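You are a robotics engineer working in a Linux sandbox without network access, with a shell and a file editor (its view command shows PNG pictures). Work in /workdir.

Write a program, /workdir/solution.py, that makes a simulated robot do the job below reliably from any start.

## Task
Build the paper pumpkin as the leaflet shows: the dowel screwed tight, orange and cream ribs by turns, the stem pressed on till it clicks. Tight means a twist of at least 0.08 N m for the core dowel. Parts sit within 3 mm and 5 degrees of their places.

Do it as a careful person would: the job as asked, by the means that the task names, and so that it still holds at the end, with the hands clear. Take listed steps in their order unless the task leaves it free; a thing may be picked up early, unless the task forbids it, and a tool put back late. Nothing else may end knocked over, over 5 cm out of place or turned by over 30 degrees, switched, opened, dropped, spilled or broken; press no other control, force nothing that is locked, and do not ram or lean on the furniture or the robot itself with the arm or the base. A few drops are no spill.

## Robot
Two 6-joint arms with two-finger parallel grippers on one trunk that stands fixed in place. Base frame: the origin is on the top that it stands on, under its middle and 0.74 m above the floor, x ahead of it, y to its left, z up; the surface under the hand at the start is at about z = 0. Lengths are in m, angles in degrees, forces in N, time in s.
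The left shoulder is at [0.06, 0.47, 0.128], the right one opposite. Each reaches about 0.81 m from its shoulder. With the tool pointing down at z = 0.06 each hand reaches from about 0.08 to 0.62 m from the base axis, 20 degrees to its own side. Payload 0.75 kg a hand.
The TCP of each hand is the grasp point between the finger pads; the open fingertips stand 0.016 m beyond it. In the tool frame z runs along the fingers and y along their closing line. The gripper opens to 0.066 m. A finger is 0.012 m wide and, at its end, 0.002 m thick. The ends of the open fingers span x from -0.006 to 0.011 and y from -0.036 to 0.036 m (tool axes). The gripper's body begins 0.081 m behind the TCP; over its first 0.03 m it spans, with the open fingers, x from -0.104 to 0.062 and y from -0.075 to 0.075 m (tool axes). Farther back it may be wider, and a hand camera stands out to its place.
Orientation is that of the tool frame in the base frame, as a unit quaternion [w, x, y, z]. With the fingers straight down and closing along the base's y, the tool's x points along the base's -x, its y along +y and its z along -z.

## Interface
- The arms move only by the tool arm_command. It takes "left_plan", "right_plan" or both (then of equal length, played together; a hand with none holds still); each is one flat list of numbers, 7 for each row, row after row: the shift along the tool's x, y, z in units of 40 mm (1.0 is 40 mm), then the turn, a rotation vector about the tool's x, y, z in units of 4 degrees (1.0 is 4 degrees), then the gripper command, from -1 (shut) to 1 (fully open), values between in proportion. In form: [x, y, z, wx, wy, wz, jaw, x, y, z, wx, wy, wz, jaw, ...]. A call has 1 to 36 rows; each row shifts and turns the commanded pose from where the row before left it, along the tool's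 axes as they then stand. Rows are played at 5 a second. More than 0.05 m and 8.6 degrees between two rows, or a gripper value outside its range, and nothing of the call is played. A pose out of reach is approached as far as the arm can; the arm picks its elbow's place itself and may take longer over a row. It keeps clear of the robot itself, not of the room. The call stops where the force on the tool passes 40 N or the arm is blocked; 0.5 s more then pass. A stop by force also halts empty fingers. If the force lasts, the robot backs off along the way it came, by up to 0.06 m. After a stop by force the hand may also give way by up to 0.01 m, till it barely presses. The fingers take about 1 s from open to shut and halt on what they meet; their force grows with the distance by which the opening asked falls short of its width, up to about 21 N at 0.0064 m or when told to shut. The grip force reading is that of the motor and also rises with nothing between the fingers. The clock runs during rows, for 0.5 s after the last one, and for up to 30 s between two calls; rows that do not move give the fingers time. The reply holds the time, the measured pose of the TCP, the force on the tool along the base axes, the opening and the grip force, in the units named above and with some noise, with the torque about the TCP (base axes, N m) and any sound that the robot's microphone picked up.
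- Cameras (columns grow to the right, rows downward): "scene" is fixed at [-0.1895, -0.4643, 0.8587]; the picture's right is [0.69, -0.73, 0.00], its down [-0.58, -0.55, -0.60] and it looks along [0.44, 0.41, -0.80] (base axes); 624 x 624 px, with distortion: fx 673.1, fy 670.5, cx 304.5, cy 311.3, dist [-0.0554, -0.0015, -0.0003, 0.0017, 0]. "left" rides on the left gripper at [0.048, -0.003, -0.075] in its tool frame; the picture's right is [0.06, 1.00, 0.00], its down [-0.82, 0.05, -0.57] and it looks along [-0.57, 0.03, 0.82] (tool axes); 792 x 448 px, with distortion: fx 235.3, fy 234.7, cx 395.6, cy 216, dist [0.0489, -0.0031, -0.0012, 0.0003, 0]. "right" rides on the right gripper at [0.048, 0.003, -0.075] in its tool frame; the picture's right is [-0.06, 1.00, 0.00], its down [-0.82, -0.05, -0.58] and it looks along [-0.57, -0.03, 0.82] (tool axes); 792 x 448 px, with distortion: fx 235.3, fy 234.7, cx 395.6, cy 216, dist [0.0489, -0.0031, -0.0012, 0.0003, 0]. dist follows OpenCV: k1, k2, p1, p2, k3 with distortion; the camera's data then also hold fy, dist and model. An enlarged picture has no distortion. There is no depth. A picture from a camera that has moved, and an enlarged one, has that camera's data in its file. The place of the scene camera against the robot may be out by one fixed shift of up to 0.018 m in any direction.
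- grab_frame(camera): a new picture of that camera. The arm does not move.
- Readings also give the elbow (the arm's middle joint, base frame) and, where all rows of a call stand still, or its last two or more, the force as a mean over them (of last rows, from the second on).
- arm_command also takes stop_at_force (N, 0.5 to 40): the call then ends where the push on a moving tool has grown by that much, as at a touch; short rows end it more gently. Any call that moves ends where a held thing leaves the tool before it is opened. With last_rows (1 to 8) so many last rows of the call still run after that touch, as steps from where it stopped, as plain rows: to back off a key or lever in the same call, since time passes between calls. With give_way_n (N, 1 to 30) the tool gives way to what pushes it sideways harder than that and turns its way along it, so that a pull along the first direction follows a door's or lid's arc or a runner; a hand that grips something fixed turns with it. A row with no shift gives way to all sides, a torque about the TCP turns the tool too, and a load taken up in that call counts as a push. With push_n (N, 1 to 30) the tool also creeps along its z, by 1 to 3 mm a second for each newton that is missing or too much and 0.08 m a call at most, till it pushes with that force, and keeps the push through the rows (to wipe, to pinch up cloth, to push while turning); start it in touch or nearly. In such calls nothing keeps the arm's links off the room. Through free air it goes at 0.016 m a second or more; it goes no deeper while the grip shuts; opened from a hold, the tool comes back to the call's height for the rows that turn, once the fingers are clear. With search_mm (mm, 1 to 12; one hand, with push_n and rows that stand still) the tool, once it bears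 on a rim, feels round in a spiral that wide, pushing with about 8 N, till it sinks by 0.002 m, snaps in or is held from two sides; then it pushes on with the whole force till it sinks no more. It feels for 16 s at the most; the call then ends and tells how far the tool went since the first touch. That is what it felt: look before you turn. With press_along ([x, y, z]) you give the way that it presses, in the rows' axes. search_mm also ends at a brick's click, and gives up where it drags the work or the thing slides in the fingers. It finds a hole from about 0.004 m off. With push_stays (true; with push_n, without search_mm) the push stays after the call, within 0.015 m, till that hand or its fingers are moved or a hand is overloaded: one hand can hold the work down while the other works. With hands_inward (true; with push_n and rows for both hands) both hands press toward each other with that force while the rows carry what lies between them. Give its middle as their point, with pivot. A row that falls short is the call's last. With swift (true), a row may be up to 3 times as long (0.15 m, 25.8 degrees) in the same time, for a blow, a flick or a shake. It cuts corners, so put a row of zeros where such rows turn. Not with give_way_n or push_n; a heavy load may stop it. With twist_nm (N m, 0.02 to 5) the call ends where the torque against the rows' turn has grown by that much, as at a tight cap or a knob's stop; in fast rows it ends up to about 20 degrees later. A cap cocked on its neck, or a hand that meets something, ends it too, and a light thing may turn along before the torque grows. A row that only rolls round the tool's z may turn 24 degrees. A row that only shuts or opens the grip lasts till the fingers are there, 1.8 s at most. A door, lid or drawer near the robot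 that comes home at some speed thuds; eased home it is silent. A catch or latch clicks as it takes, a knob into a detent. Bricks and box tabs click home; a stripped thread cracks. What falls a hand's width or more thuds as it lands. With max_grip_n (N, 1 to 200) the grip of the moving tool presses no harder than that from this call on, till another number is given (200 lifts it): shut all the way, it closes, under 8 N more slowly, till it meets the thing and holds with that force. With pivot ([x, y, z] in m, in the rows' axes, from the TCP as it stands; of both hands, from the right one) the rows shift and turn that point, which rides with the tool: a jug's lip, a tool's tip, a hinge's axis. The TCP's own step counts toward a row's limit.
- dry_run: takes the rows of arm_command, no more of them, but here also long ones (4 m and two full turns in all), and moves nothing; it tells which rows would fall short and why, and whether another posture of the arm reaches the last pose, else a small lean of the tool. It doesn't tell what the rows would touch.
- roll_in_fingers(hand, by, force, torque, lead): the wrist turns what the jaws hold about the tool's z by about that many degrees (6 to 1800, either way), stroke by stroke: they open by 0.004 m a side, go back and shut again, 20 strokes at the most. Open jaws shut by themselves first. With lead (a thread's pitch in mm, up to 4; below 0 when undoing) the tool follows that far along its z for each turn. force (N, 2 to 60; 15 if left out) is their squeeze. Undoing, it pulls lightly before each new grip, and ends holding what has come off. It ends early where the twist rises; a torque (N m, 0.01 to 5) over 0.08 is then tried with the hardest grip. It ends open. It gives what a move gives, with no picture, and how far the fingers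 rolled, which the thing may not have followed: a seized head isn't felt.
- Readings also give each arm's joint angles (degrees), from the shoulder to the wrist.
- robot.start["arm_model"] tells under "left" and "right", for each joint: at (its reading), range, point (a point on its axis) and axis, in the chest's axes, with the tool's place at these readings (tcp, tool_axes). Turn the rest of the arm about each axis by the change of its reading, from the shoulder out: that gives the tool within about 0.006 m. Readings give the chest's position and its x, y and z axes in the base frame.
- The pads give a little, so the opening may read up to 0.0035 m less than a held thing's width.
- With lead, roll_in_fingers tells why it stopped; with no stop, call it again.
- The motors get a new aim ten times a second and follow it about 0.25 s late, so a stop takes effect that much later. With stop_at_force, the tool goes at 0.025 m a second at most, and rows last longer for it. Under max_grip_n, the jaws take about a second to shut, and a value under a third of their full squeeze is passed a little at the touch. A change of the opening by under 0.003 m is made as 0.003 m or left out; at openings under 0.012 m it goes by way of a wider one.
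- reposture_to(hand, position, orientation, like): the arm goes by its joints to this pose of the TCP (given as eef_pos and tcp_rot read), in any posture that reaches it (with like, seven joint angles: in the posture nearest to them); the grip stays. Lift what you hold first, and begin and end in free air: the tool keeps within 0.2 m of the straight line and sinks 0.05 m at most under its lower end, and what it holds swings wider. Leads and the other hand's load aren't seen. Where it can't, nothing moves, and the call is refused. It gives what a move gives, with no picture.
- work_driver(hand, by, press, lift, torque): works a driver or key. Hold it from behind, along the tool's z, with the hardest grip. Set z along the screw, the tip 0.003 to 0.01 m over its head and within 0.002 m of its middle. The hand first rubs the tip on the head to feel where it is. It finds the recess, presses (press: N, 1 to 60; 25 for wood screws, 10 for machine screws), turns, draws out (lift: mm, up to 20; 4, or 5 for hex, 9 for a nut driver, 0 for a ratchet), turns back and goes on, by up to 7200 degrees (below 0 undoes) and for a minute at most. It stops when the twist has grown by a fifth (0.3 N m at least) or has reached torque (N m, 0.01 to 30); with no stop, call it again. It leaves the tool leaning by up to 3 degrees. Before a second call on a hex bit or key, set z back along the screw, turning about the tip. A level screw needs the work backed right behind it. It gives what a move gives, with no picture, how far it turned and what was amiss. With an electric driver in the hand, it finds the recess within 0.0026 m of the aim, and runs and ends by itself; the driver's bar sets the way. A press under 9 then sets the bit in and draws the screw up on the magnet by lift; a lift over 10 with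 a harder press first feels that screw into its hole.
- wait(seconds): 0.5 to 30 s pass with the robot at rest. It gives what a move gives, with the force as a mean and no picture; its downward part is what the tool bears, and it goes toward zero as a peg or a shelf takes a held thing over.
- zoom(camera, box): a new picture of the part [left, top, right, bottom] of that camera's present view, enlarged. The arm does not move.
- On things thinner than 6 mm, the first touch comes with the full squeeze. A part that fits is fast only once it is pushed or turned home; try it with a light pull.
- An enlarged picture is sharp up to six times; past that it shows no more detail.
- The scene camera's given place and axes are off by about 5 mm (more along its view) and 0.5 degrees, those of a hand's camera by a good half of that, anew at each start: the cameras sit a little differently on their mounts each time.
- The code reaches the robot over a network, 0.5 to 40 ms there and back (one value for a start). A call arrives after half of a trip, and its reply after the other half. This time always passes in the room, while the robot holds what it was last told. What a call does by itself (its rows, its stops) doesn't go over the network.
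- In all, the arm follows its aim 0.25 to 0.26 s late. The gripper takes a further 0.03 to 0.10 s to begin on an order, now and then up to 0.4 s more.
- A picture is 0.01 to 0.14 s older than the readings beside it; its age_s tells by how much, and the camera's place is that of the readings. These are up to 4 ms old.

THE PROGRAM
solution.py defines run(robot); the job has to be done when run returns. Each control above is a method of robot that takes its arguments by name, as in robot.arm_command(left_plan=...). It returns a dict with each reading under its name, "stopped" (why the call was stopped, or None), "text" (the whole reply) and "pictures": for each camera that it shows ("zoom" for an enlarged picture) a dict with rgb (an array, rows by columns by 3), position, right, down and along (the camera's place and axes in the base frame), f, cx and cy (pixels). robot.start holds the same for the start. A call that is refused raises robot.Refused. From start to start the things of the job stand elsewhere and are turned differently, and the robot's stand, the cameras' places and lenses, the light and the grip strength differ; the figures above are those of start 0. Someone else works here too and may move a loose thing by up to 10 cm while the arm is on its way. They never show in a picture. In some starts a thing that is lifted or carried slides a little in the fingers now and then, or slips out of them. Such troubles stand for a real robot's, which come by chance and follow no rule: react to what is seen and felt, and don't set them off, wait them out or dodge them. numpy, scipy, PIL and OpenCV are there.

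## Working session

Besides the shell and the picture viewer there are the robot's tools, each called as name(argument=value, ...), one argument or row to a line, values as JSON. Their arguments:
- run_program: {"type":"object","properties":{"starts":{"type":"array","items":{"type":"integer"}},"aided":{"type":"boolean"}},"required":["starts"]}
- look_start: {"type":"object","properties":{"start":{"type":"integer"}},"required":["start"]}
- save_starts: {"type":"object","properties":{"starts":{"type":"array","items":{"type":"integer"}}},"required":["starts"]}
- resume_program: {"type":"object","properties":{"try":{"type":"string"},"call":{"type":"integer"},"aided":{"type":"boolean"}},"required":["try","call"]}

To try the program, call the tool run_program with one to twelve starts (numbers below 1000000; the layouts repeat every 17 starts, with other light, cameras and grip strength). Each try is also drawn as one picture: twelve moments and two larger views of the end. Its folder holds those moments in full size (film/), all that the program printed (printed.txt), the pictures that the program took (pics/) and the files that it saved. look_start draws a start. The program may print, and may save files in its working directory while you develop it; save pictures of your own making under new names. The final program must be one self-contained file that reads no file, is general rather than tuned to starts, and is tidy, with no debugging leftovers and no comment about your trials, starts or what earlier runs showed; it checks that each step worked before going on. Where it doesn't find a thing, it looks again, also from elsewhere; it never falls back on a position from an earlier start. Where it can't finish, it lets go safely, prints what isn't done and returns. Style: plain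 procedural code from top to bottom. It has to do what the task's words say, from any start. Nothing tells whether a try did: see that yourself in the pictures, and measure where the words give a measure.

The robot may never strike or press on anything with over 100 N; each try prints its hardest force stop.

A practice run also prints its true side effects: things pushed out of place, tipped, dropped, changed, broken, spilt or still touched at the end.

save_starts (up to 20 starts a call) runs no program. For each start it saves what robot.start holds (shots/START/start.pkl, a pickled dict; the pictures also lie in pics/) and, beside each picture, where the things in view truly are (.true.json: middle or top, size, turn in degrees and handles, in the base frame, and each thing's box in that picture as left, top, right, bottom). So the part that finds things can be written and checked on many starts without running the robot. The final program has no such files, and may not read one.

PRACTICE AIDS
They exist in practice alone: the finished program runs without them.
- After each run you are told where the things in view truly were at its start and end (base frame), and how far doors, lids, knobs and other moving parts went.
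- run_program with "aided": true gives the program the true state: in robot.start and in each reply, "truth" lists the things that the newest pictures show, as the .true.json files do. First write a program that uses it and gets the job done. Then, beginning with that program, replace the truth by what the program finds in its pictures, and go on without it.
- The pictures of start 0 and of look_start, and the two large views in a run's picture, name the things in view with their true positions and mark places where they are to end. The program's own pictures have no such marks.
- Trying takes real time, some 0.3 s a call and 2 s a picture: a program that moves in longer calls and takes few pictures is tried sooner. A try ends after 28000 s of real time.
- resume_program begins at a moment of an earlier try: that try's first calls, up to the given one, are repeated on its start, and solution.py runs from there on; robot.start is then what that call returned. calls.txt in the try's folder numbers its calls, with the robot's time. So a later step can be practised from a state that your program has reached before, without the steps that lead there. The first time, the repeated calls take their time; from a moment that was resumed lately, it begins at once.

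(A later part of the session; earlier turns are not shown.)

run_program(
  starts=[300,301,302,303,304,305,306,307,308,309,310,311],
)

```text
start 300: the program ran to its end; ended at 983 s after 636 calls; force stops 0; side effects: none; picture: runs/052_start300/film.png
truly, at the start (base frame, m): pumpkin plinth middle [0.313, -0.027, 0.016], turned -67.0 degrees; orange pumpkin rib middle [0.249, 0.145, 0.062], turned -86.0 degrees; cream pumpkin rib middle [0.273, -0.247, 0.062], turned -90.0 degrees; orange pumpkin rib middle [0.292, 0.148, 0.062], turned -86.0 degrees; cream pumpkin rib middle [0.316, -0.247, 0.062], turned -90.0 degrees; orange pumpkin rib middle [0.335, 0.15, 0.062], turned -86.0 degrees; cream pumpkin rib middle [0.359, -0.247, 0.062], turned -90.0 degrees; orange pumpkin rib middle [0.378, 0.153, 0.062], turned -86.0 degrees; cream pumpkin rib middle [0.402, -0.247, 0.062], turned -90.0 degrees; orange pumpkin rib middle [0.421, 0.156, 0.062], turned -86.0 degrees; cream pumpkin rib middle [0.445, -0.247, 0.062], turned -90.0 degrees; pumpkin crown middle [0.443, -0.006, 0.004], turned -91.0 degrees; pumpkin leaf middle [0.151, -0.346, 0.002], turned 120.0 degrees; pumpkin leaf middle [0.359, -0.352, 0.022], turned -90.0 degrees; core dowel middle [0.373, 0.265, 0.07], turned 94.0 degrees; pumpkin stem middle [0.363, -0.446, 0.017], turned 96.0 degrees
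truly, at the end (base frame, m): pumpkin plinth middle [0.211, 0.003, 0.016], turned -71.0 degrees; orange pumpkin rib middle [0.17, -0.028, 0.064], turned -143.0 degrees; cream pumpkin rib middle [0.254, -0.026, 0.064], turned -35.0 degrees; orange pumpkin rib middle [0.264, 0.004, 0.064], turned 1.0 degrees; cream pumpkin rib middle [0.253, 0.035, 0.064], turned 38.0 degrees; orange pumpkin rib middle [0.168, 0.033, 0.064], turned 145.0 degrees; cream pumpkin rib middle [0.159, 0.002, 0.064], turned -179.0 degrees; orange pumpkin rib middle [0.229, -0.046, 0.064], turned -70.0 degrees; cream pumpkin rib middle [0.194, 0.053, 0.064], turned 110.0 degrees; orange pumpkin rib middle [0.226, 0.053, 0.064], turned 73.0 degrees; cream pumpkin rib middle [0.197, -0.047, 0.064], turned -107.0 degrees; pumpkin crown middle [0.211, 0.003, 0.124], turned -71.0 degrees; pumpkin leaf middle [0.185, -0.007, 0.14], turned -158.0 degrees; pumpkin leaf middle [0.234, -0.013, 0.132], turned -34.0 degrees; core dowel middle [0.211, 0.003, 0.086], turned 32.0 degrees; pumpkin stem middle [0.211, 0.003, 0.162], turned 158.0 degrees
The pumpkin is built.

start 301: the program ran to its end; ended at 959 s after 615 calls; force stops 0; side effects: none; picture: runs/052_start301/film.png
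truly, at the start (base frame, m): pumpkin plinth middle [0.292, -0.06, 0.016], turned -73.0 degrees; orange pumpkin rib middle [0.214, 0.174, 0.062], turned -106.0 degrees; cream pumpkin rib middle [0.238, -0.245, 0.062], turned -98.0 degrees; orange pumpkin rib middle [0.255, 0.162, 0.062], turned -106.0 degrees; cream pumpkin rib middle [0.28, -0.251, 0.062], turned -98.0 degrees; orange pumpkin rib middle [0.296, 0.151, 0.062], turned -106.0 degrees; cream pumpkin rib middle [0.323, -0.257, 0.062], turned -98.0 degrees; orange pumpkin rib middle [0.338, 0.139, 0.062], turned -106.0 degrees; cream pumpkin rib middle [0.365, -0.263, 0.062], turned -98.0 degrees; orange pumpkin rib middle [0.379, 0.128, 0.062], turned -106.0 degrees; cream pumpkin rib middle [0.408, -0.269, 0.062], turned -98.0 degrees; pumpkin crown middle [0.273, 0.066, 0.004], turned -160.0 degrees; pumpkin leaf middle [0.171, -0.334, 0.002], turned 114.0 degrees; pumpkin leaf middle [0.308, -0.361, 0.022], turned -98.0 degrees; core dowel middle [0.37, 0.247, 0.07], turned 74.0 degrees; pumpkin stem middle [0.383, -0.341, 0.035], turned -119.0 degrees
truly, at the end (base frame, m): pumpkin plinth middle [0.226, 0.004, 0.016], turned -76.0 degrees; orange pumpkin rib middle [0.181, -0.023, 0.064], turned -149.0 degrees; cream pumpkin rib middle [0.266, -0.031, 0.064], turned -41.0 degrees; orange pumpkin rib middle [0.278, -0.001, 0.064], turned -5.0 degrees; cream pumpkin rib middle [0.27, 0.031, 0.064], turned 32.0 degrees; orange pumpkin rib middle [0.186, 0.038, 0.064], turned 140.0 degrees; cream pumpkin rib middle [0.174, 0.008, 0.064], turned 176.0 degrees; orange pumpkin rib middle [0.245, 0.052, 0.064], turned 68.0 degrees; cream pumpkin rib middle [0.214, 0.055, 0.064], turned 103.0 degrees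; orange pumpkin rib middle [0.238, -0.047, 0.064], turned -77.0 degrees; cream pumpkin rib middle [0.206, -0.045, 0.064], turned -112.0 degrees; pumpkin crown middle [0.226, 0.004, 0.124], turned 175.0 degrees; pumpkin leaf middle [0.199, -0.004, 0.14], turned -164.0 degrees; pumpkin leaf middle [0.248, -0.013, 0.132], turned -38.0 degrees; core dowel middle [0.226, 0.004, 0.086], turned 24.0 degrees; pumpkin stem middle [0.226, 0.004, 0.162], turned -68.0 degrees
The pumpkin is built.

start 302: the program ran to its end; ended at 933 s after 628 calls; force stops 0; side effects: none; picture: runs/052_start302/film.png
truly, at the start (base frame, m): pumpkin plinth middle [0.324, -0.04, 0.016], turned -100.0 degrees; orange pumpkin rib middle [0.254, 0.158, 0.062], turned -87.0 degrees; cream pumpkin rib middle [0.22, -0.269, 0.062], turned -81.0 degrees; orange pumpkin rib middle [0.297, 0.16, 0.062], turned -87.0 degrees; cream pumpkin rib middle [0.262, -0.262, 0.062], turned -81.0 degrees; orange pumpkin rib middle [0.34, 0.162, 0.062], turned -87.0 degrees; cream pumpkin rib middle [0.305, -0.255, 0.062], turned -81.0 degrees; orange pumpkin rib middle [0.383, 0.164, 0.062], turned -87.0 degrees; cream pumpkin rib middle [0.347, -0.248, 0.062], turned -81.0 degrees; orange pumpkin rib middle [0.426, 0.166, 0.062], turned -87.0 degrees; cream pumpkin rib middle [0.389, -0.241, 0.062], turned -81.0 degrees; pumpkin crown middle [0.168, 0.096, 0.004], turned -147.0 degrees; pumpkin leaf middle [0.253, -0.408, 0.021], turned 127.0 degrees; pumpkin leaf middle [0.322, -0.358, 0.022], turned -81.0 degrees; core dowel middle [0.38, 0.276, 0.07], turned 93.0 degrees; pumpkin stem middle [0.478, -0.404, 0.017], turned -87.0 degrees
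truly, at the end (base frame, m): pumpkin plinth middle [0.209, 0.001, 0.016], turned -100.0 degrees; orange pumpkin rib middle [0.171, -0.035, 0.064], turned -136.0 degrees; cream pumpkin rib middle [0.254, -0.024, 0.064], turned -28.0 degrees; orange pumpkin rib middle [0.162, 0.026, 0.064], turned 152.0 degrees; cream pumpkin rib middle [0.246, 0.037, 0.064], turned 44.0 degrees; orange pumpkin rib middle [0.26, 0.008, 0.064], turned 8.0 degrees; cream pumpkin rib middle [0.186, 0.048, 0.064], turned 116.0 degrees; orange pumpkin rib middle [0.231, -0.046, 0.064], turned -64.0 degrees; cream pumpkin rib middle [0.156, -0.006, 0.064], turned -172.0 degrees; orange pumpkin rib middle [0.218, 0.053, 0.064], turned 80.0 degrees; cream pumpkin rib middle [0.202, -0.051, 0.064], turned -100.0 degrees; pumpkin crown middle [0.208, 0.001, 0.124], turned -136.0 degrees; pumpkin leaf middle [0.184, -0.012, 0.14], turned -152.0 degrees; pumpkin leaf middle [0.233, -0.012, 0.132], turned -28.0 degrees; core dowel middle [0.209, 0.001, 0.086], turned 38.0 degrees; pumpkin stem middle [0.209, 0.001, 0.162], turned -24.0 degrees
The pumpkin is built.

start 303: the program ran to its end; ended at 1073 s after 705 calls; force stops 0; side effects: none; picture: runs/052_start303/film.png
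truly, at the start (base frame, m): pumpkin plinth middle [0.337, -0.057, 0.016], turned -98.0 degrees; orange pumpkin rib middle [0.228, 0.166, 0.062], turned -92.0 degrees; cream pumpkin rib middle [0.193, -0.286, 0.062], turned -69.0 degrees; orange pumpkin rib middle [0.271, 0.165, 0.062], turned -92.0 degrees; cream pumpkin rib middle [0.233, -0.271, 0.062], turned -69.0 degrees; orange pumpkin rib middle [0.314, 0.163, 0.062], turned -92.0 degrees; cream pumpkin rib middle [0.273, -0.255, 0.062], turned -69.0 degrees; orange pumpkin rib middle [0.357, 0.161, 0.062], turned -92.0 degrees; cream pumpkin rib middle [0.313, -0.239, 0.062], turned -69.0 degrees; orange pumpkin rib middle [0.4, 0.159, 0.062], turned -92.0 degrees; cream pumpkin rib middle [0.353, -0.223, 0.062], turned -69.0 degrees; pumpkin crown middle [0.314, 0.078, 0.004], turned -104.0 degrees; pumpkin leaf middle [0.219, -0.474, 0.01], turned -91.0 degrees; pumpkin leaf middle [0.311, -0.353, 0.022], turned -69.0 degrees; core dowel middle [0.364, 0.273, 0.07], turned 88.0 degrees; pumpkin stem middle [0.395, -0.359, 0.035], turned 7.0 degrees
truly, at the end (base frame, m): pumpkin plinth middle [0.216, 0.001, 0.016], turned -100.0 degrees; orange pumpkin rib middle [0.178, -0.035, 0.064], turned -136.0 degrees; cream pumpkin rib middle [0.204, -0.05, 0.064], turned -100.0 degrees; orange pumpkin rib middle [0.169, 0.026, 0.064], turned 152.0 degrees; cream pumpkin rib middle [0.262, -0.023, 0.064], turned -28.0 degrees; orange pumpkin rib middle [0.267, 0.009, 0.064], turned 8.0 degrees; cream pumpkin rib middle [0.253, 0.038, 0.064], turned 44.0 degrees; orange pumpkin rib middle [0.224, 0.053, 0.064], turned 80.0 degrees; cream pumpkin rib middle [0.192, 0.048, 0.064], turned 117.0 degrees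; orange pumpkin rib middle [0.239, -0.046, 0.064], turned -64.0 degrees; cream pumpkin rib middle [0.164, -0.009, 0.064], turned -172.0 degrees; pumpkin crown middle [0.215, 0.001, 0.124], turned -100.0 degrees; pumpkin leaf middle [0.24, -0.012, 0.132], turned -29.0 degrees; pumpkin leaf middle [0.191, -0.012, 0.14], turned -151.0 degrees; core dowel middle [0.216, 0.001, 0.086], turned 38.0 degrees; pumpkin stem middle [0.216, 0.001, 0.162], turned 55.0 degrees
The pumpkin is built.

start 304: the program ran to its end; ended at 978 s after 649 calls; force stops 0; side effects: none; picture: runs/052_start304/film.png
truly, at the start (base frame, m): pumpkin plinth middle [0.397, -0.076, 0.016], turned -68.0 degrees; orange pumpkin rib middle [0.296, 0.148, 0.062], turned -80.0 degrees; cream pumpkin rib middle [0.256, -0.26, 0.062], turned -84.0 degrees; orange pumpkin rib middle [0.338, 0.155, 0.062], turned -80.0 degrees; cream pumpkin rib middle [0.299, -0.256, 0.062], turned -84.0 degrees; orange pumpkin rib middle [0.381, 0.163, 0.062], turned -80.0 degrees; cream pumpkin rib middle [0.342, -0.252, 0.062], turned -84.0 degrees; orange pumpkin rib middle [0.423, 0.17, 0.062], turned -80.0 degrees; cream pumpkin rib middle [0.384, -0.248, 0.062], turned -84.0 degrees; orange pumpkin rib middle [0.465, 0.177, 0.062], turned -80.0 degrees; cream pumpkin rib middle [0.427, -0.243, 0.062], turned -84.0 degrees; pumpkin crown middle [0.195, 0.019, 0.004], turned -60.0 degrees; pumpkin leaf middle [0.282, -0.363, 0.022], turned -84.0 degrees; pumpkin leaf middle [0.352, -0.356, 0.022], turned -84.0 degrees; core dowel middle [0.406, 0.281, 0.07], turned 100.0 degrees; pumpkin stem middle [0.553, -0.296, 0.017], turned 47.0 degrees
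truly, at the end (base frame, m): pumpkin plinth middle [0.213, 0.009, 0.016], turned -70.0 degrees; orange pumpkin rib middle [0.172, -0.023, 0.064], turned -141.0 degrees; cream pumpkin rib middle [0.256, -0.019, 0.064], turned -34.0 degrees; orange pumpkin rib middle [0.265, 0.011, 0.064], turned 2.0 degrees; cream pumpkin rib middle [0.161, 0.007, 0.064], turned -178.0 degrees; orange pumpkin rib middle [0.169, 0.038, 0.064], turned 147.0 degrees; cream pumpkin rib middle [0.202, -0.042, 0.064], turned -106.0 degrees; orange pumpkin rib middle [0.232, -0.04, 0.064], turned -69.0 degrees; cream pumpkin rib middle [0.254, 0.042, 0.064], turned 39.0 degrees; orange pumpkin rib middle [0.227, 0.06, 0.064], turned 74.0 degrees; cream pumpkin rib middle [0.195, 0.058, 0.064], turned 111.0 degrees; pumpkin crown middle [0.213, 0.01, 0.124], turned -69.0 degrees; pumpkin leaf middle [0.187, -0.002, 0.139], turned -157.0 degrees; pumpkin leaf middle [0.236, -0.006, 0.132], turned -34.0 degrees; core dowel middle [0.213, 0.009, 0.086], turned 16.0 degrees; pumpkin stem middle [0.213, 0.009, 0.162], turned 90.0 degrees
The pumpkin is built.

start 305: the program ran to its end; ended at 897 s after 587 calls; force stops 0; side effects: none; picture: runs/052_start305/film.png
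truly, at the start (base frame, m): pumpkin plinth middle [0.282, -0.033, 0.016], turned -115.0 degrees; orange pumpkin rib middle [0.237, 0.158, 0.062], turned -90.0 degrees; cream pumpkin rib middle [0.263, -0.256, 0.062], turned -95.0 degrees; orange pumpkin rib middle [0.28, 0.158, 0.062], turned -90.0 degrees; cream pumpkin rib middle [0.305, -0.259, 0.062], turned -95.0 degrees; orange pumpkin rib middle [0.323, 0.158, 0.062], turned -90.0 degrees; cream pumpkin rib middle [0.348, -0.263, 0.062], turned -95.0 degrees; orange pumpkin rib middle [0.366, 0.158, 0.062], turned -90.0 degrees; cream pumpkin rib middle [0.391, -0.266, 0.062], turned -95.0 degrees; orange pumpkin rib middle [0.409, 0.158, 0.062], turned -90.0 degrees; cream pumpkin rib middle [0.434, -0.27, 0.062], turned -95.0 degrees; pumpkin crown middle [0.177, 0.195, 0.004], turned -101.0 degrees; pumpkin leaf middle [0.153, -0.359, 0.002], turned 170.0 degrees; pumpkin leaf middle [0.34, -0.368, 0.022], turned -95.0 degrees; core dowel middle [0.368, 0.27, 0.07], turned 90.0 degrees; pumpkin stem middle [0.386, -0.371, 0.035], turned 110.0 degrees
truly, at the end (base frame, m): pumpkin plinth middle [0.213, 0.002, 0.016], turned -114.0 degrees; orange pumpkin rib middle [0.168, -0.024, 0.064], turned -150.0 degrees; cream pumpkin rib middle [0.252, -0.033, 0.064], turned -42.0 degrees; orange pumpkin rib middle [0.265, -0.003, 0.064], turned -6.0 degrees; cream pumpkin rib middle [0.258, 0.028, 0.064], turned 31.0 degrees; orange pumpkin rib middle [0.174, 0.037, 0.064], turned 138.0 degrees; cream pumpkin rib middle [0.161, 0.007, 0.064], turned 174.0 degrees; orange pumpkin rib middle [0.224, -0.049, 0.064], turned -77.0 degrees; cream pumpkin rib middle [0.202, 0.053, 0.064], turned 102.0 degrees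; orange pumpkin rib middle [0.234, 0.05, 0.064], turned 67.0 degrees; cream pumpkin rib middle [0.192, -0.046, 0.064], turned -114.0 degrees; pumpkin crown middle [0.213, 0.002, 0.124], turned -114.0 degrees; pumpkin leaf middle [0.186, -0.004, 0.14], turned -167.0 degrees; pumpkin leaf middle [0.234, -0.017, 0.132], turned -43.0 degrees; core dowel middle [0.213, 0.002, 0.086], turned 55.0 degrees; pumpkin stem middle [0.213, 0.002, 0.162], turned 159.0 degrees
The pumpkin is built.

start 306: the program ran to its end; ended at 1033 s after 683 calls; force stops 0; side effects: none; picture: runs/052_start306/film.png
truly, at the start (base frame, m): pumpkin plinth middle [0.384, -0.026, 0.016], turned -70.0 degrees; orange pumpkin rib middle [0.274, 0.162, 0.062], turned -89.0 degrees; cream pumpkin rib middle [0.317, -0.247, 0.062], turned -90.0 degrees; orange pumpkin rib middle [0.317, 0.163, 0.062], turned -89.0 degrees; cream pumpkin rib middle [0.36, -0.248, 0.062], turned -90.0 degrees; orange pumpkin rib middle [0.36, 0.164, 0.062], turned -89.0 degrees; cream pumpkin rib middle [0.403, -0.248, 0.062], turned -90.0 degrees; orange pumpkin rib middle [0.403, 0.165, 0.062], turned -89.0 degrees; cream pumpkin rib middle [0.446, -0.248, 0.062], turned -90.0 degrees; orange pumpkin rib middle [0.446, 0.166, 0.062], turned -89.0 degrees; cream pumpkin rib middle [0.489, -0.249, 0.062], turned -90.0 degrees; pumpkin crown middle [0.229, 0.055, 0.004], turned -142.0 degrees; pumpkin leaf middle [0.216, -0.343, 0.002], turned -9.0 degrees; pumpkin leaf middle [0.402, -0.353, 0.022], turned -90.0 degrees; core dowel middle [0.402, 0.277, 0.07], turned 91.0 degrees; pumpkin stem middle [0.495, -0.436, 0.01], turned 177.0 degrees
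truly, at the end (base frame, m): pumpkin plinth middle [0.218, 0.0, 0.016], turned -68.0 degrees; orange pumpkin rib middle [0.178, -0.034, 0.064], turned -140.0 degrees; cream pumpkin rib middle [0.262, -0.028, 0.064], turned -32.0 degrees; orange pumpkin rib middle [0.173, 0.028, 0.064], turned 149.0 degrees; cream pumpkin rib middle [0.166, -0.003, 0.064], turned -176.0 degrees; orange pumpkin rib middle [0.27, 0.003, 0.064], turned 4.0 degrees; cream pumpkin rib middle [0.258, 0.034, 0.064], turned 40.0 degrees; orange pumpkin rib middle [0.23, 0.051, 0.064], turned 76.0 degrees; cream pumpkin rib middle [0.198, 0.048, 0.064], turned 112.0 degrees; orange pumpkin rib middle [0.238, -0.049, 0.064], turned -68.0 degrees; cream pumpkin rib middle [0.205, -0.05, 0.064], turned -104.0 degrees; pumpkin crown middle [0.218, 0.0, 0.124], turned -139.0 degrees; pumpkin leaf middle [0.192, -0.011, 0.14], turned -156.0 degrees; pumpkin leaf middle [0.242, -0.014, 0.132], turned -30.0 degrees; core dowel middle [0.218, 0.0, 0.086], turned 49.0 degrees; pumpkin stem middle [0.218, 0.0, 0.162], turned 45.0 degrees
The pumpkin is built.

start 307: the program ran to its end; ended at 919 s after 602 calls; force stops 0; side effects: none; picture: runs/052_start307/film.png
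truly, at the start (base frame, m): pumpkin plinth middle [0.309, -0.056, 0.016], turned -103.0 degrees; orange pumpkin rib middle [0.237, 0.142, 0.062], turned -88.0 degrees; cream pumpkin rib middle [0.221, -0.267, 0.062], turned -81.0 degrees; orange pumpkin rib middle [0.28, 0.144, 0.062], turned -88.0 degrees; cream pumpkin rib middle [0.264, -0.261, 0.062], turned -81.0 degrees; orange pumpkin rib middle [0.323, 0.145, 0.062], turned -88.0 degrees; cream pumpkin rib middle [0.306, -0.254, 0.062], turned -81.0 degrees; orange pumpkin rib middle [0.366, 0.146, 0.062], turned -88.0 degrees; cream pumpkin rib middle [0.349, -0.248, 0.062], turned -81.0 degrees; orange pumpkin rib middle [0.409, 0.148, 0.062], turned -88.0 degrees; cream pumpkin rib middle [0.391, -0.241, 0.062], turned -81.0 degrees; pumpkin crown middle [0.24, 0.311, 0.018], turned -3.0 degrees; pumpkin leaf middle [0.246, -0.444, 0.014], turned -83.0 degrees; pumpkin leaf middle [0.322, -0.358, 0.022], turned -81.0 degrees; core dowel middle [0.364, 0.259, 0.07], turned 92.0 degrees; pumpkin stem middle [0.482, -0.39, 0.017], turned 81.0 degrees
truly, at the end (base frame, m): pumpkin plinth middle [0.2, -0.001, 0.016], turned -105.0 degrees; orange pumpkin rib middle [0.16, -0.034, 0.064], turned -141.0 degrees; cream pumpkin rib middle [0.244, -0.029, 0.064], turned -33.0 degrees; orange pumpkin rib middle [0.156, 0.027, 0.064], turned 147.0 degrees; cream pumpkin rib middle [0.24, 0.032, 0.064], turned 39.0 degrees; orange pumpkin rib middle [0.252, 0.002, 0.064], turned 3.0 degrees; cream pumpkin rib middle [0.181, 0.047, 0.064], turned 112.0 degrees; orange pumpkin rib middle [0.213, 0.049, 0.064], turned 76.0 degrees; cream pumpkin rib middle [0.148, -0.004, 0.064], turned -176.0 degrees; orange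 pumpkin rib middle [0.219, -0.05, 0.064], turned -68.0 degrees; cream pumpkin rib middle [0.186, -0.052, 0.064], turned -105.0 degrees; pumpkin crown middle [0.2, -0.001, 0.124], turned 147.0 degrees; pumpkin leaf middle [0.193, -0.028, 0.132], turned -104.0 degrees; pumpkin leaf middle [0.181, 0.02, 0.14], turned 131.0 degrees; core dowel middle [0.2, -0.001, 0.086], turned 48.0 degrees; pumpkin stem middle [0.2, -0.001, 0.162], turned 139.0 degrees
The pumpkin is built.

start 308: the program ran to its end; ended at 911 s after 606 calls; force stops 0; side effects: none; picture: runs/052_start308/film.png
truly, at the start (base frame, m): pumpkin plinth middle [0.3, -0.072, 0.016], turned -87.0 degrees; orange pumpkin rib middle [0.237, 0.158, 0.062], turned -90.0 degrees; cream pumpkin rib middle [0.237, -0.248, 0.062], turned -90.0 degrees; orange pumpkin rib middle [0.28, 0.158, 0.062], turned -90.0 degrees; cream pumpkin rib middle [0.28, -0.248, 0.062], turned -90.0 degrees; orange pumpkin rib middle [0.323, 0.158, 0.062], turned -90.0 degrees; cream pumpkin rib middle [0.323, -0.248, 0.062], turned -90.0 degrees; orange pumpkin rib middle [0.366, 0.158, 0.062], turned -90.0 degrees; cream pumpkin rib middle [0.366, -0.248, 0.062], turned -90.0 degrees; orange pumpkin rib middle [0.409, 0.158, 0.062], turned -90.0 degrees; cream pumpkin rib middle [0.409, -0.248, 0.062], turned -90.0 degrees; pumpkin crown middle [0.421, 0.056, 0.004], turned 72.0 degrees; pumpkin leaf middle [0.239, -0.374, 0.022], turned 23.0 degrees; pumpkin leaf middle [0.323, -0.353, 0.022], turned -90.0 degrees; core dowel middle [0.368, 0.27, 0.07], turned 90.0 degrees; pumpkin stem middle [0.413, -0.429, 0.017], turned 143.0 degrees
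truly, at the end (base frame, m): pumpkin plinth middle [0.217, 0.003, 0.016], turned -88.0 degrees; orange pumpkin rib middle [0.168, -0.015, 0.064], turned -160.0 degrees; cream pumpkin rib middle [0.249, -0.038, 0.064], turned -52.0 degrees; orange pumpkin rib middle [0.267, -0.012, 0.064], turned -16.0 degrees; cream pumpkin rib middle [0.266, 0.021, 0.064], turned 20.0 degrees; orange pumpkin rib middle [0.219, -0.049, 0.064], turned -88.0 degrees; cream pumpkin rib middle [0.167, 0.018, 0.064], turned 164.0 degrees; orange pumpkin rib middle [0.246, 0.046, 0.064], turned 56.0 degrees; cream pumpkin rib middle [0.215, 0.055, 0.064], turned 92.0 degrees; orange pumpkin rib middle [0.185, 0.045, 0.064], turned 128.0 degrees; cream pumpkin rib middle [0.185, -0.039, 0.064], turned -124.0 degrees; pumpkin crown middle [0.217, 0.003, 0.124], turned 56.0 degrees; pumpkin leaf middle [0.189, 0.001, 0.14], turned -176.0 degrees; pumpkin leaf middle [0.234, -0.019, 0.132], turned -53.0 degrees; core dowel middle [0.217, 0.003, 0.086], turned 41.0 degrees; pumpkin stem middle [0.217, 0.003, 0.162], turned -147.0 degrees
The pumpkin is built.

start 309: the program ran to its end; ended at 950 s after 607 calls; force stops 0; side effects: none; picture: runs/052_start309/film.png
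truly, at the start (base frame, m): pumpkin plinth middle [0.28, -0.028, 0.016], turned -66.0 degrees; orange pumpkin rib middle [0.237, 0.158, 0.062], turned -90.0 degrees; cream pumpkin rib middle [0.237, -0.248, 0.062], turned -90.0 degrees; orange pumpkin rib middle [0.28, 0.158, 0.062], turned -90.0 degrees; cream pumpkin rib middle [0.28, -0.248, 0.062], turned -90.0 degrees; orange pumpkin rib middle [0.323, 0.158, 0.062], turned -90.0 degrees; cream pumpkin rib middle [0.323, -0.248, 0.062], turned -90.0 degrees; orange pumpkin rib middle [0.366, 0.158, 0.062], turned -90.0 degrees; cream pumpkin rib middle [0.366, -0.248, 0.062], turned -90.0 degrees; orange pumpkin rib middle [0.409, 0.158, 0.062], turned -90.0 degrees; cream pumpkin rib middle [0.409, -0.248, 0.062], turned -90.0 degrees; pumpkin crown middle [0.402, 0.326, 0.018], turned 22.0 degrees; pumpkin leaf middle [0.205, -0.38, 0.014], turned -53.0 degrees; pumpkin leaf middle [0.323, -0.353, 0.022], turned -90.0 degrees; core dowel middle [0.368, 0.27, 0.07], turned 90.0 degrees; pumpkin stem middle [0.396, -0.428, 0.017], turned 126.0 degrees
truly, at the end (base frame, m): pumpkin plinth middle [0.218, 0.004, 0.016], turned -64.0 degrees; orange pumpkin rib middle [0.181, -0.033, 0.064], turned -136.0 degrees; cream pumpkin rib middle [0.265, -0.021, 0.064], turned -28.0 degrees; orange pumpkin rib middle [0.173, 0.028, 0.064], turned 152.0 degrees; cream pumpkin rib middle [0.167, -0.003, 0.064], turned -172.0 degrees; orange pumpkin rib middle [0.27, 0.011, 0.064], turned 8.0 degrees; cream pumpkin rib middle [0.195, 0.051, 0.064], turned 116.0 degrees; orange pumpkin rib middle [0.242, -0.043, 0.064], turned -64.0 degrees; cream pumpkin rib middle [0.257, 0.04, 0.064], turned 44.0 degrees; orange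 pumpkin rib middle [0.227, 0.055, 0.064], turned 80.0 degrees; cream pumpkin rib middle [0.209, -0.048, 0.064], turned -100.0 degrees; pumpkin crown middle [0.219, 0.004, 0.124], turned -64.0 degrees; pumpkin leaf middle [0.239, 0.023, 0.132], turned 44.0 degrees; pumpkin leaf middle [0.222, -0.025, 0.14], turned -83.0 degrees; core dowel middle [0.218, 0.004, 0.086], turned 38.0 degrees; pumpkin stem middle [0.218, 0.004, 0.162], turned -169.0 degrees
The pumpkin is built.

start 310: the program ran to its end; ended at 968 s after 622 calls; force stops 0; side effects: none; picture: runs/052_start310/film.png
truly, at the start (base frame, m): pumpkin plinth middle [0.279, -0.014, 0.016], turned -109.0 degrees; orange pumpkin rib middle [0.257, 0.147, 0.062], turned -88.0 degrees; cream pumpkin rib middle [0.226, -0.225, 0.062], turned -103.0 degrees; orange pumpkin rib middle [0.3, 0.148, 0.062], turned -88.0 degrees; cream pumpkin rib middle [0.268, -0.235, 0.062], turned -103.0 degrees; orange pumpkin rib middle [0.343, 0.15, 0.062], turned -88.0 degrees; cream pumpkin rib middle [0.31, -0.245, 0.062], turned -103.0 degrees; orange pumpkin rib middle [0.386, 0.152, 0.062], turned -88.0 degrees; cream pumpkin rib middle [0.352, -0.255, 0.062], turned -103.0 degrees; orange pumpkin rib middle [0.429, 0.153, 0.062], turned -88.0 degrees; cream pumpkin rib middle [0.394, -0.265, 0.062], turned -103.0 degrees; pumpkin crown middle [0.203, 0.169, 0.004], turned 114.0 degrees; pumpkin leaf middle [0.147, -0.329, 0.002], turned 32.0 degrees; pumpkin leaf middle [0.286, -0.347, 0.022], turned -103.0 degrees; core dowel middle [0.384, 0.264, 0.07], turned 92.0 degrees; pumpkin stem middle [0.379, -0.417, 0.035], turned -133.0 degrees
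truly, at the end (base frame, m): pumpkin plinth middle [0.212, 0.007, 0.016], turned -106.0 degrees; orange pumpkin rib middle [0.171, -0.026, 0.064], turned -142.0 degrees; cream pumpkin rib middle [0.198, -0.043, 0.064], turned -106.0 degrees; orange pumpkin rib middle [0.264, 0.008, 0.064], turned 2.0 degrees; cream pumpkin rib middle [0.255, -0.023, 0.064], turned -35.0 degrees; orange pumpkin rib middle [0.169, 0.036, 0.064], turned 146.0 degrees; cream pumpkin rib middle [0.16, 0.007, 0.064], turned -178.0 degrees; orange pumpkin rib middle [0.23, -0.043, 0.064], turned -70.0 degrees; cream pumpkin rib middle [0.254, 0.039, 0.064], turned 38.0 degrees; orange pumpkin rib middle [0.227, 0.057, 0.064], turned 74.0 degrees; cream pumpkin rib middle [0.194, 0.055, 0.064], turned 110.0 degrees; pumpkin crown middle [0.212, 0.007, 0.124], turned 109.0 degrees; pumpkin leaf middle [0.236, -0.008, 0.132], turned -32.0 degrees; pumpkin leaf middle [0.186, -0.004, 0.14], turned -158.0 degrees; core dowel middle [0.212, 0.007, 0.086], turned 47.0 degrees; pumpkin stem middle [0.212, 0.007, 0.162], turned -70.0 degrees
The pumpkin is built.

start 311: the program ran to its end; ended at 1102 s after 722 calls; force stops 0; side effects: none; picture: runs/052_start311/film.png
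truly, at the start (base frame, m): pumpkin plinth middle [0.31, -0.032, 0.016], turned -74.0 degrees; orange pumpkin rib middle [0.242, 0.146, 0.062], turned -91.0 degrees; cream pumpkin rib middle [0.252, -0.26, 0.062], turned -88.0 degrees; orange pumpkin rib middle [0.285, 0.145, 0.062], turned -91.0 degrees; cream pumpkin rib middle [0.295, -0.258, 0.062], turned -88.0 degrees; orange pumpkin rib middle [0.328, 0.144, 0.062], turned -91.0 degrees; cream pumpkin rib middle [0.338, -0.257, 0.062], turned -88.0 degrees; orange pumpkin rib middle [0.371, 0.143, 0.062], turned -91.0 degrees; cream pumpkin rib middle [0.381, -0.255, 0.062], turned -88.0 degrees; orange pumpkin rib middle [0.414, 0.142, 0.062], turned -91.0 degrees; cream pumpkin rib middle [0.424, -0.254, 0.062], turned -88.0 degrees; pumpkin crown middle [0.176, 0.243, 0.004], turned 33.0 degrees; pumpkin leaf middle [0.193, -0.327, 0.002], turned 125.0 degrees; pumpkin leaf middle [0.342, -0.362, 0.022], turned -88.0 degrees; core dowel middle [0.375, 0.255, 0.07], turned 89.0 degrees; pumpkin stem middle [0.45, -0.36, 0.035], turned -10.0 degrees
truly, at the end (base frame, m): pumpkin plinth middle [0.215, -0.002, 0.016], turned -72.0 degrees; orange pumpkin rib middle [0.172, -0.033, 0.064], turned -144.0 degrees; cream pumpkin rib middle [0.257, -0.033, 0.064], turned -36.0 degrees; orange pumpkin rib middle [0.172, 0.028, 0.064], turned 144.0 degrees; cream pumpkin rib middle [0.257, 0.028, 0.064], turned 36.0 degrees; orange pumpkin rib middle [0.267, -0.002, 0.064], turned 0.0 degrees; cream pumpkin rib middle [0.198, 0.047, 0.064], turned 108.0 degrees; orange pumpkin rib middle [0.231, 0.047, 0.064], turned 72.0 degrees; cream pumpkin rib middle [0.163, -0.002, 0.064], turned -180.0 degrees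; orange pumpkin rib middle [0.231, -0.052, 0.064], turned -71.0 degrees; cream pumpkin rib middle [0.199, -0.052, 0.064], turned -108.0 degrees; pumpkin crown middle [0.215, -0.002, 0.124], turned 38.0 degrees; pumpkin leaf middle [0.187, -0.011, 0.14], turned -163.0 degrees; pumpkin leaf middle [0.237, -0.018, 0.132], turned -35.0 degrees; core dowel middle [0.215, -0.002, 0.086], turned 43.0 degrees; pumpkin stem middle [0.215, -0.002, 0.162], turned 41.0 degrees
The pumpkin is built.
```

View /workdir/runs/052_start303/film.png

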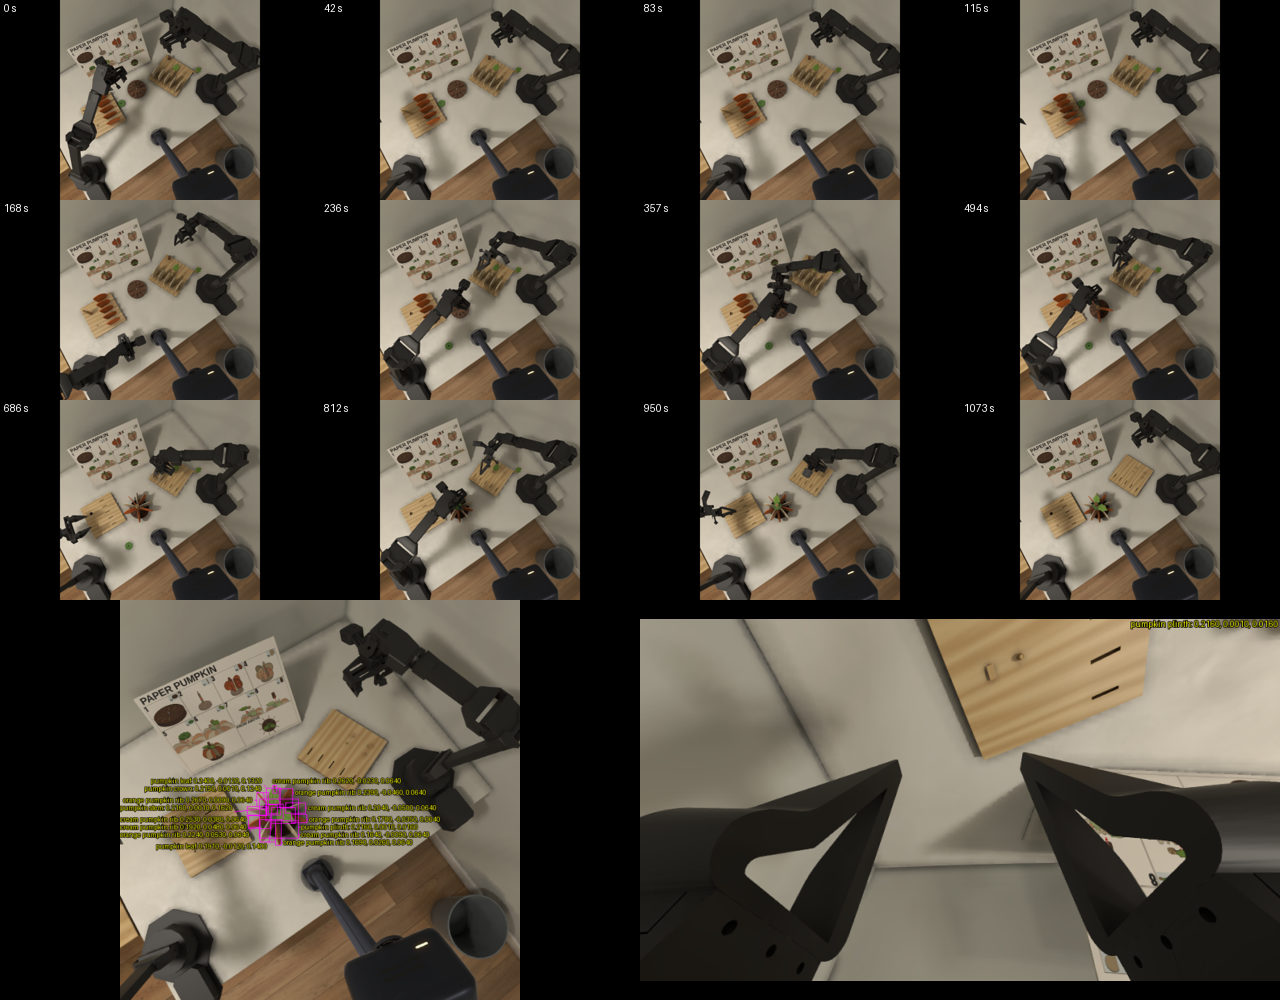

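```bash
cd /workdir && ls runs/052_start303 && for d in runs/052_start3*; do echo $d $(cat $d/printed.txt | tr '\n' '|' | cut -c1-200); done; head -5 runs/052_start303/calls.txt | cut -c1-250; grep -c -i "snap\|click" runs/052_start3*/calls.txt
```

```text
calls.txt
film
film.png
pics
printed.txt
solution.py
runs/052_start300 The pumpkin is built.|
runs/052_start301 The pumpkin is built.|
runs/052_start302 The pumpkin is built.|
runs/052_start303 The pumpkin is built.|
runs/052_start304 The pumpkin is built.|
runs/052_start305 The pumpkin is built.|
runs/052_start306 The pumpkin is built.|
runs/052_start307 The pumpkin is built.|
runs/052_start308 The pumpkin is built.|
runs/052_start309 The pumpkin is built.|
runs/052_start310 The pumpkin is built.|
runs/052_start311 The pumpkin is built.|
1 2.0 s arm_command
2 4.0 s arm_command
3 4.1 s zoom
4 6.5 s arm_command
5 6.6 s zoom
runs/052_start300/calls.txt:0
runs/052_start301/calls.txt:0
runs/052_start302/calls.txt:0
runs/052_start303/calls.txt:0
runs/052_start304/calls.txt:0
runs/052_start305/calls.txt:0
runs/052_start306/calls.txt:0
runs/052_start307/calls.txt:0
runs/052_start308/calls.txt:0
runs/052_start309/calls.txt:0
runs/052_start310/calls.txt:0
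runs/052_start311/calls.txt:0
```

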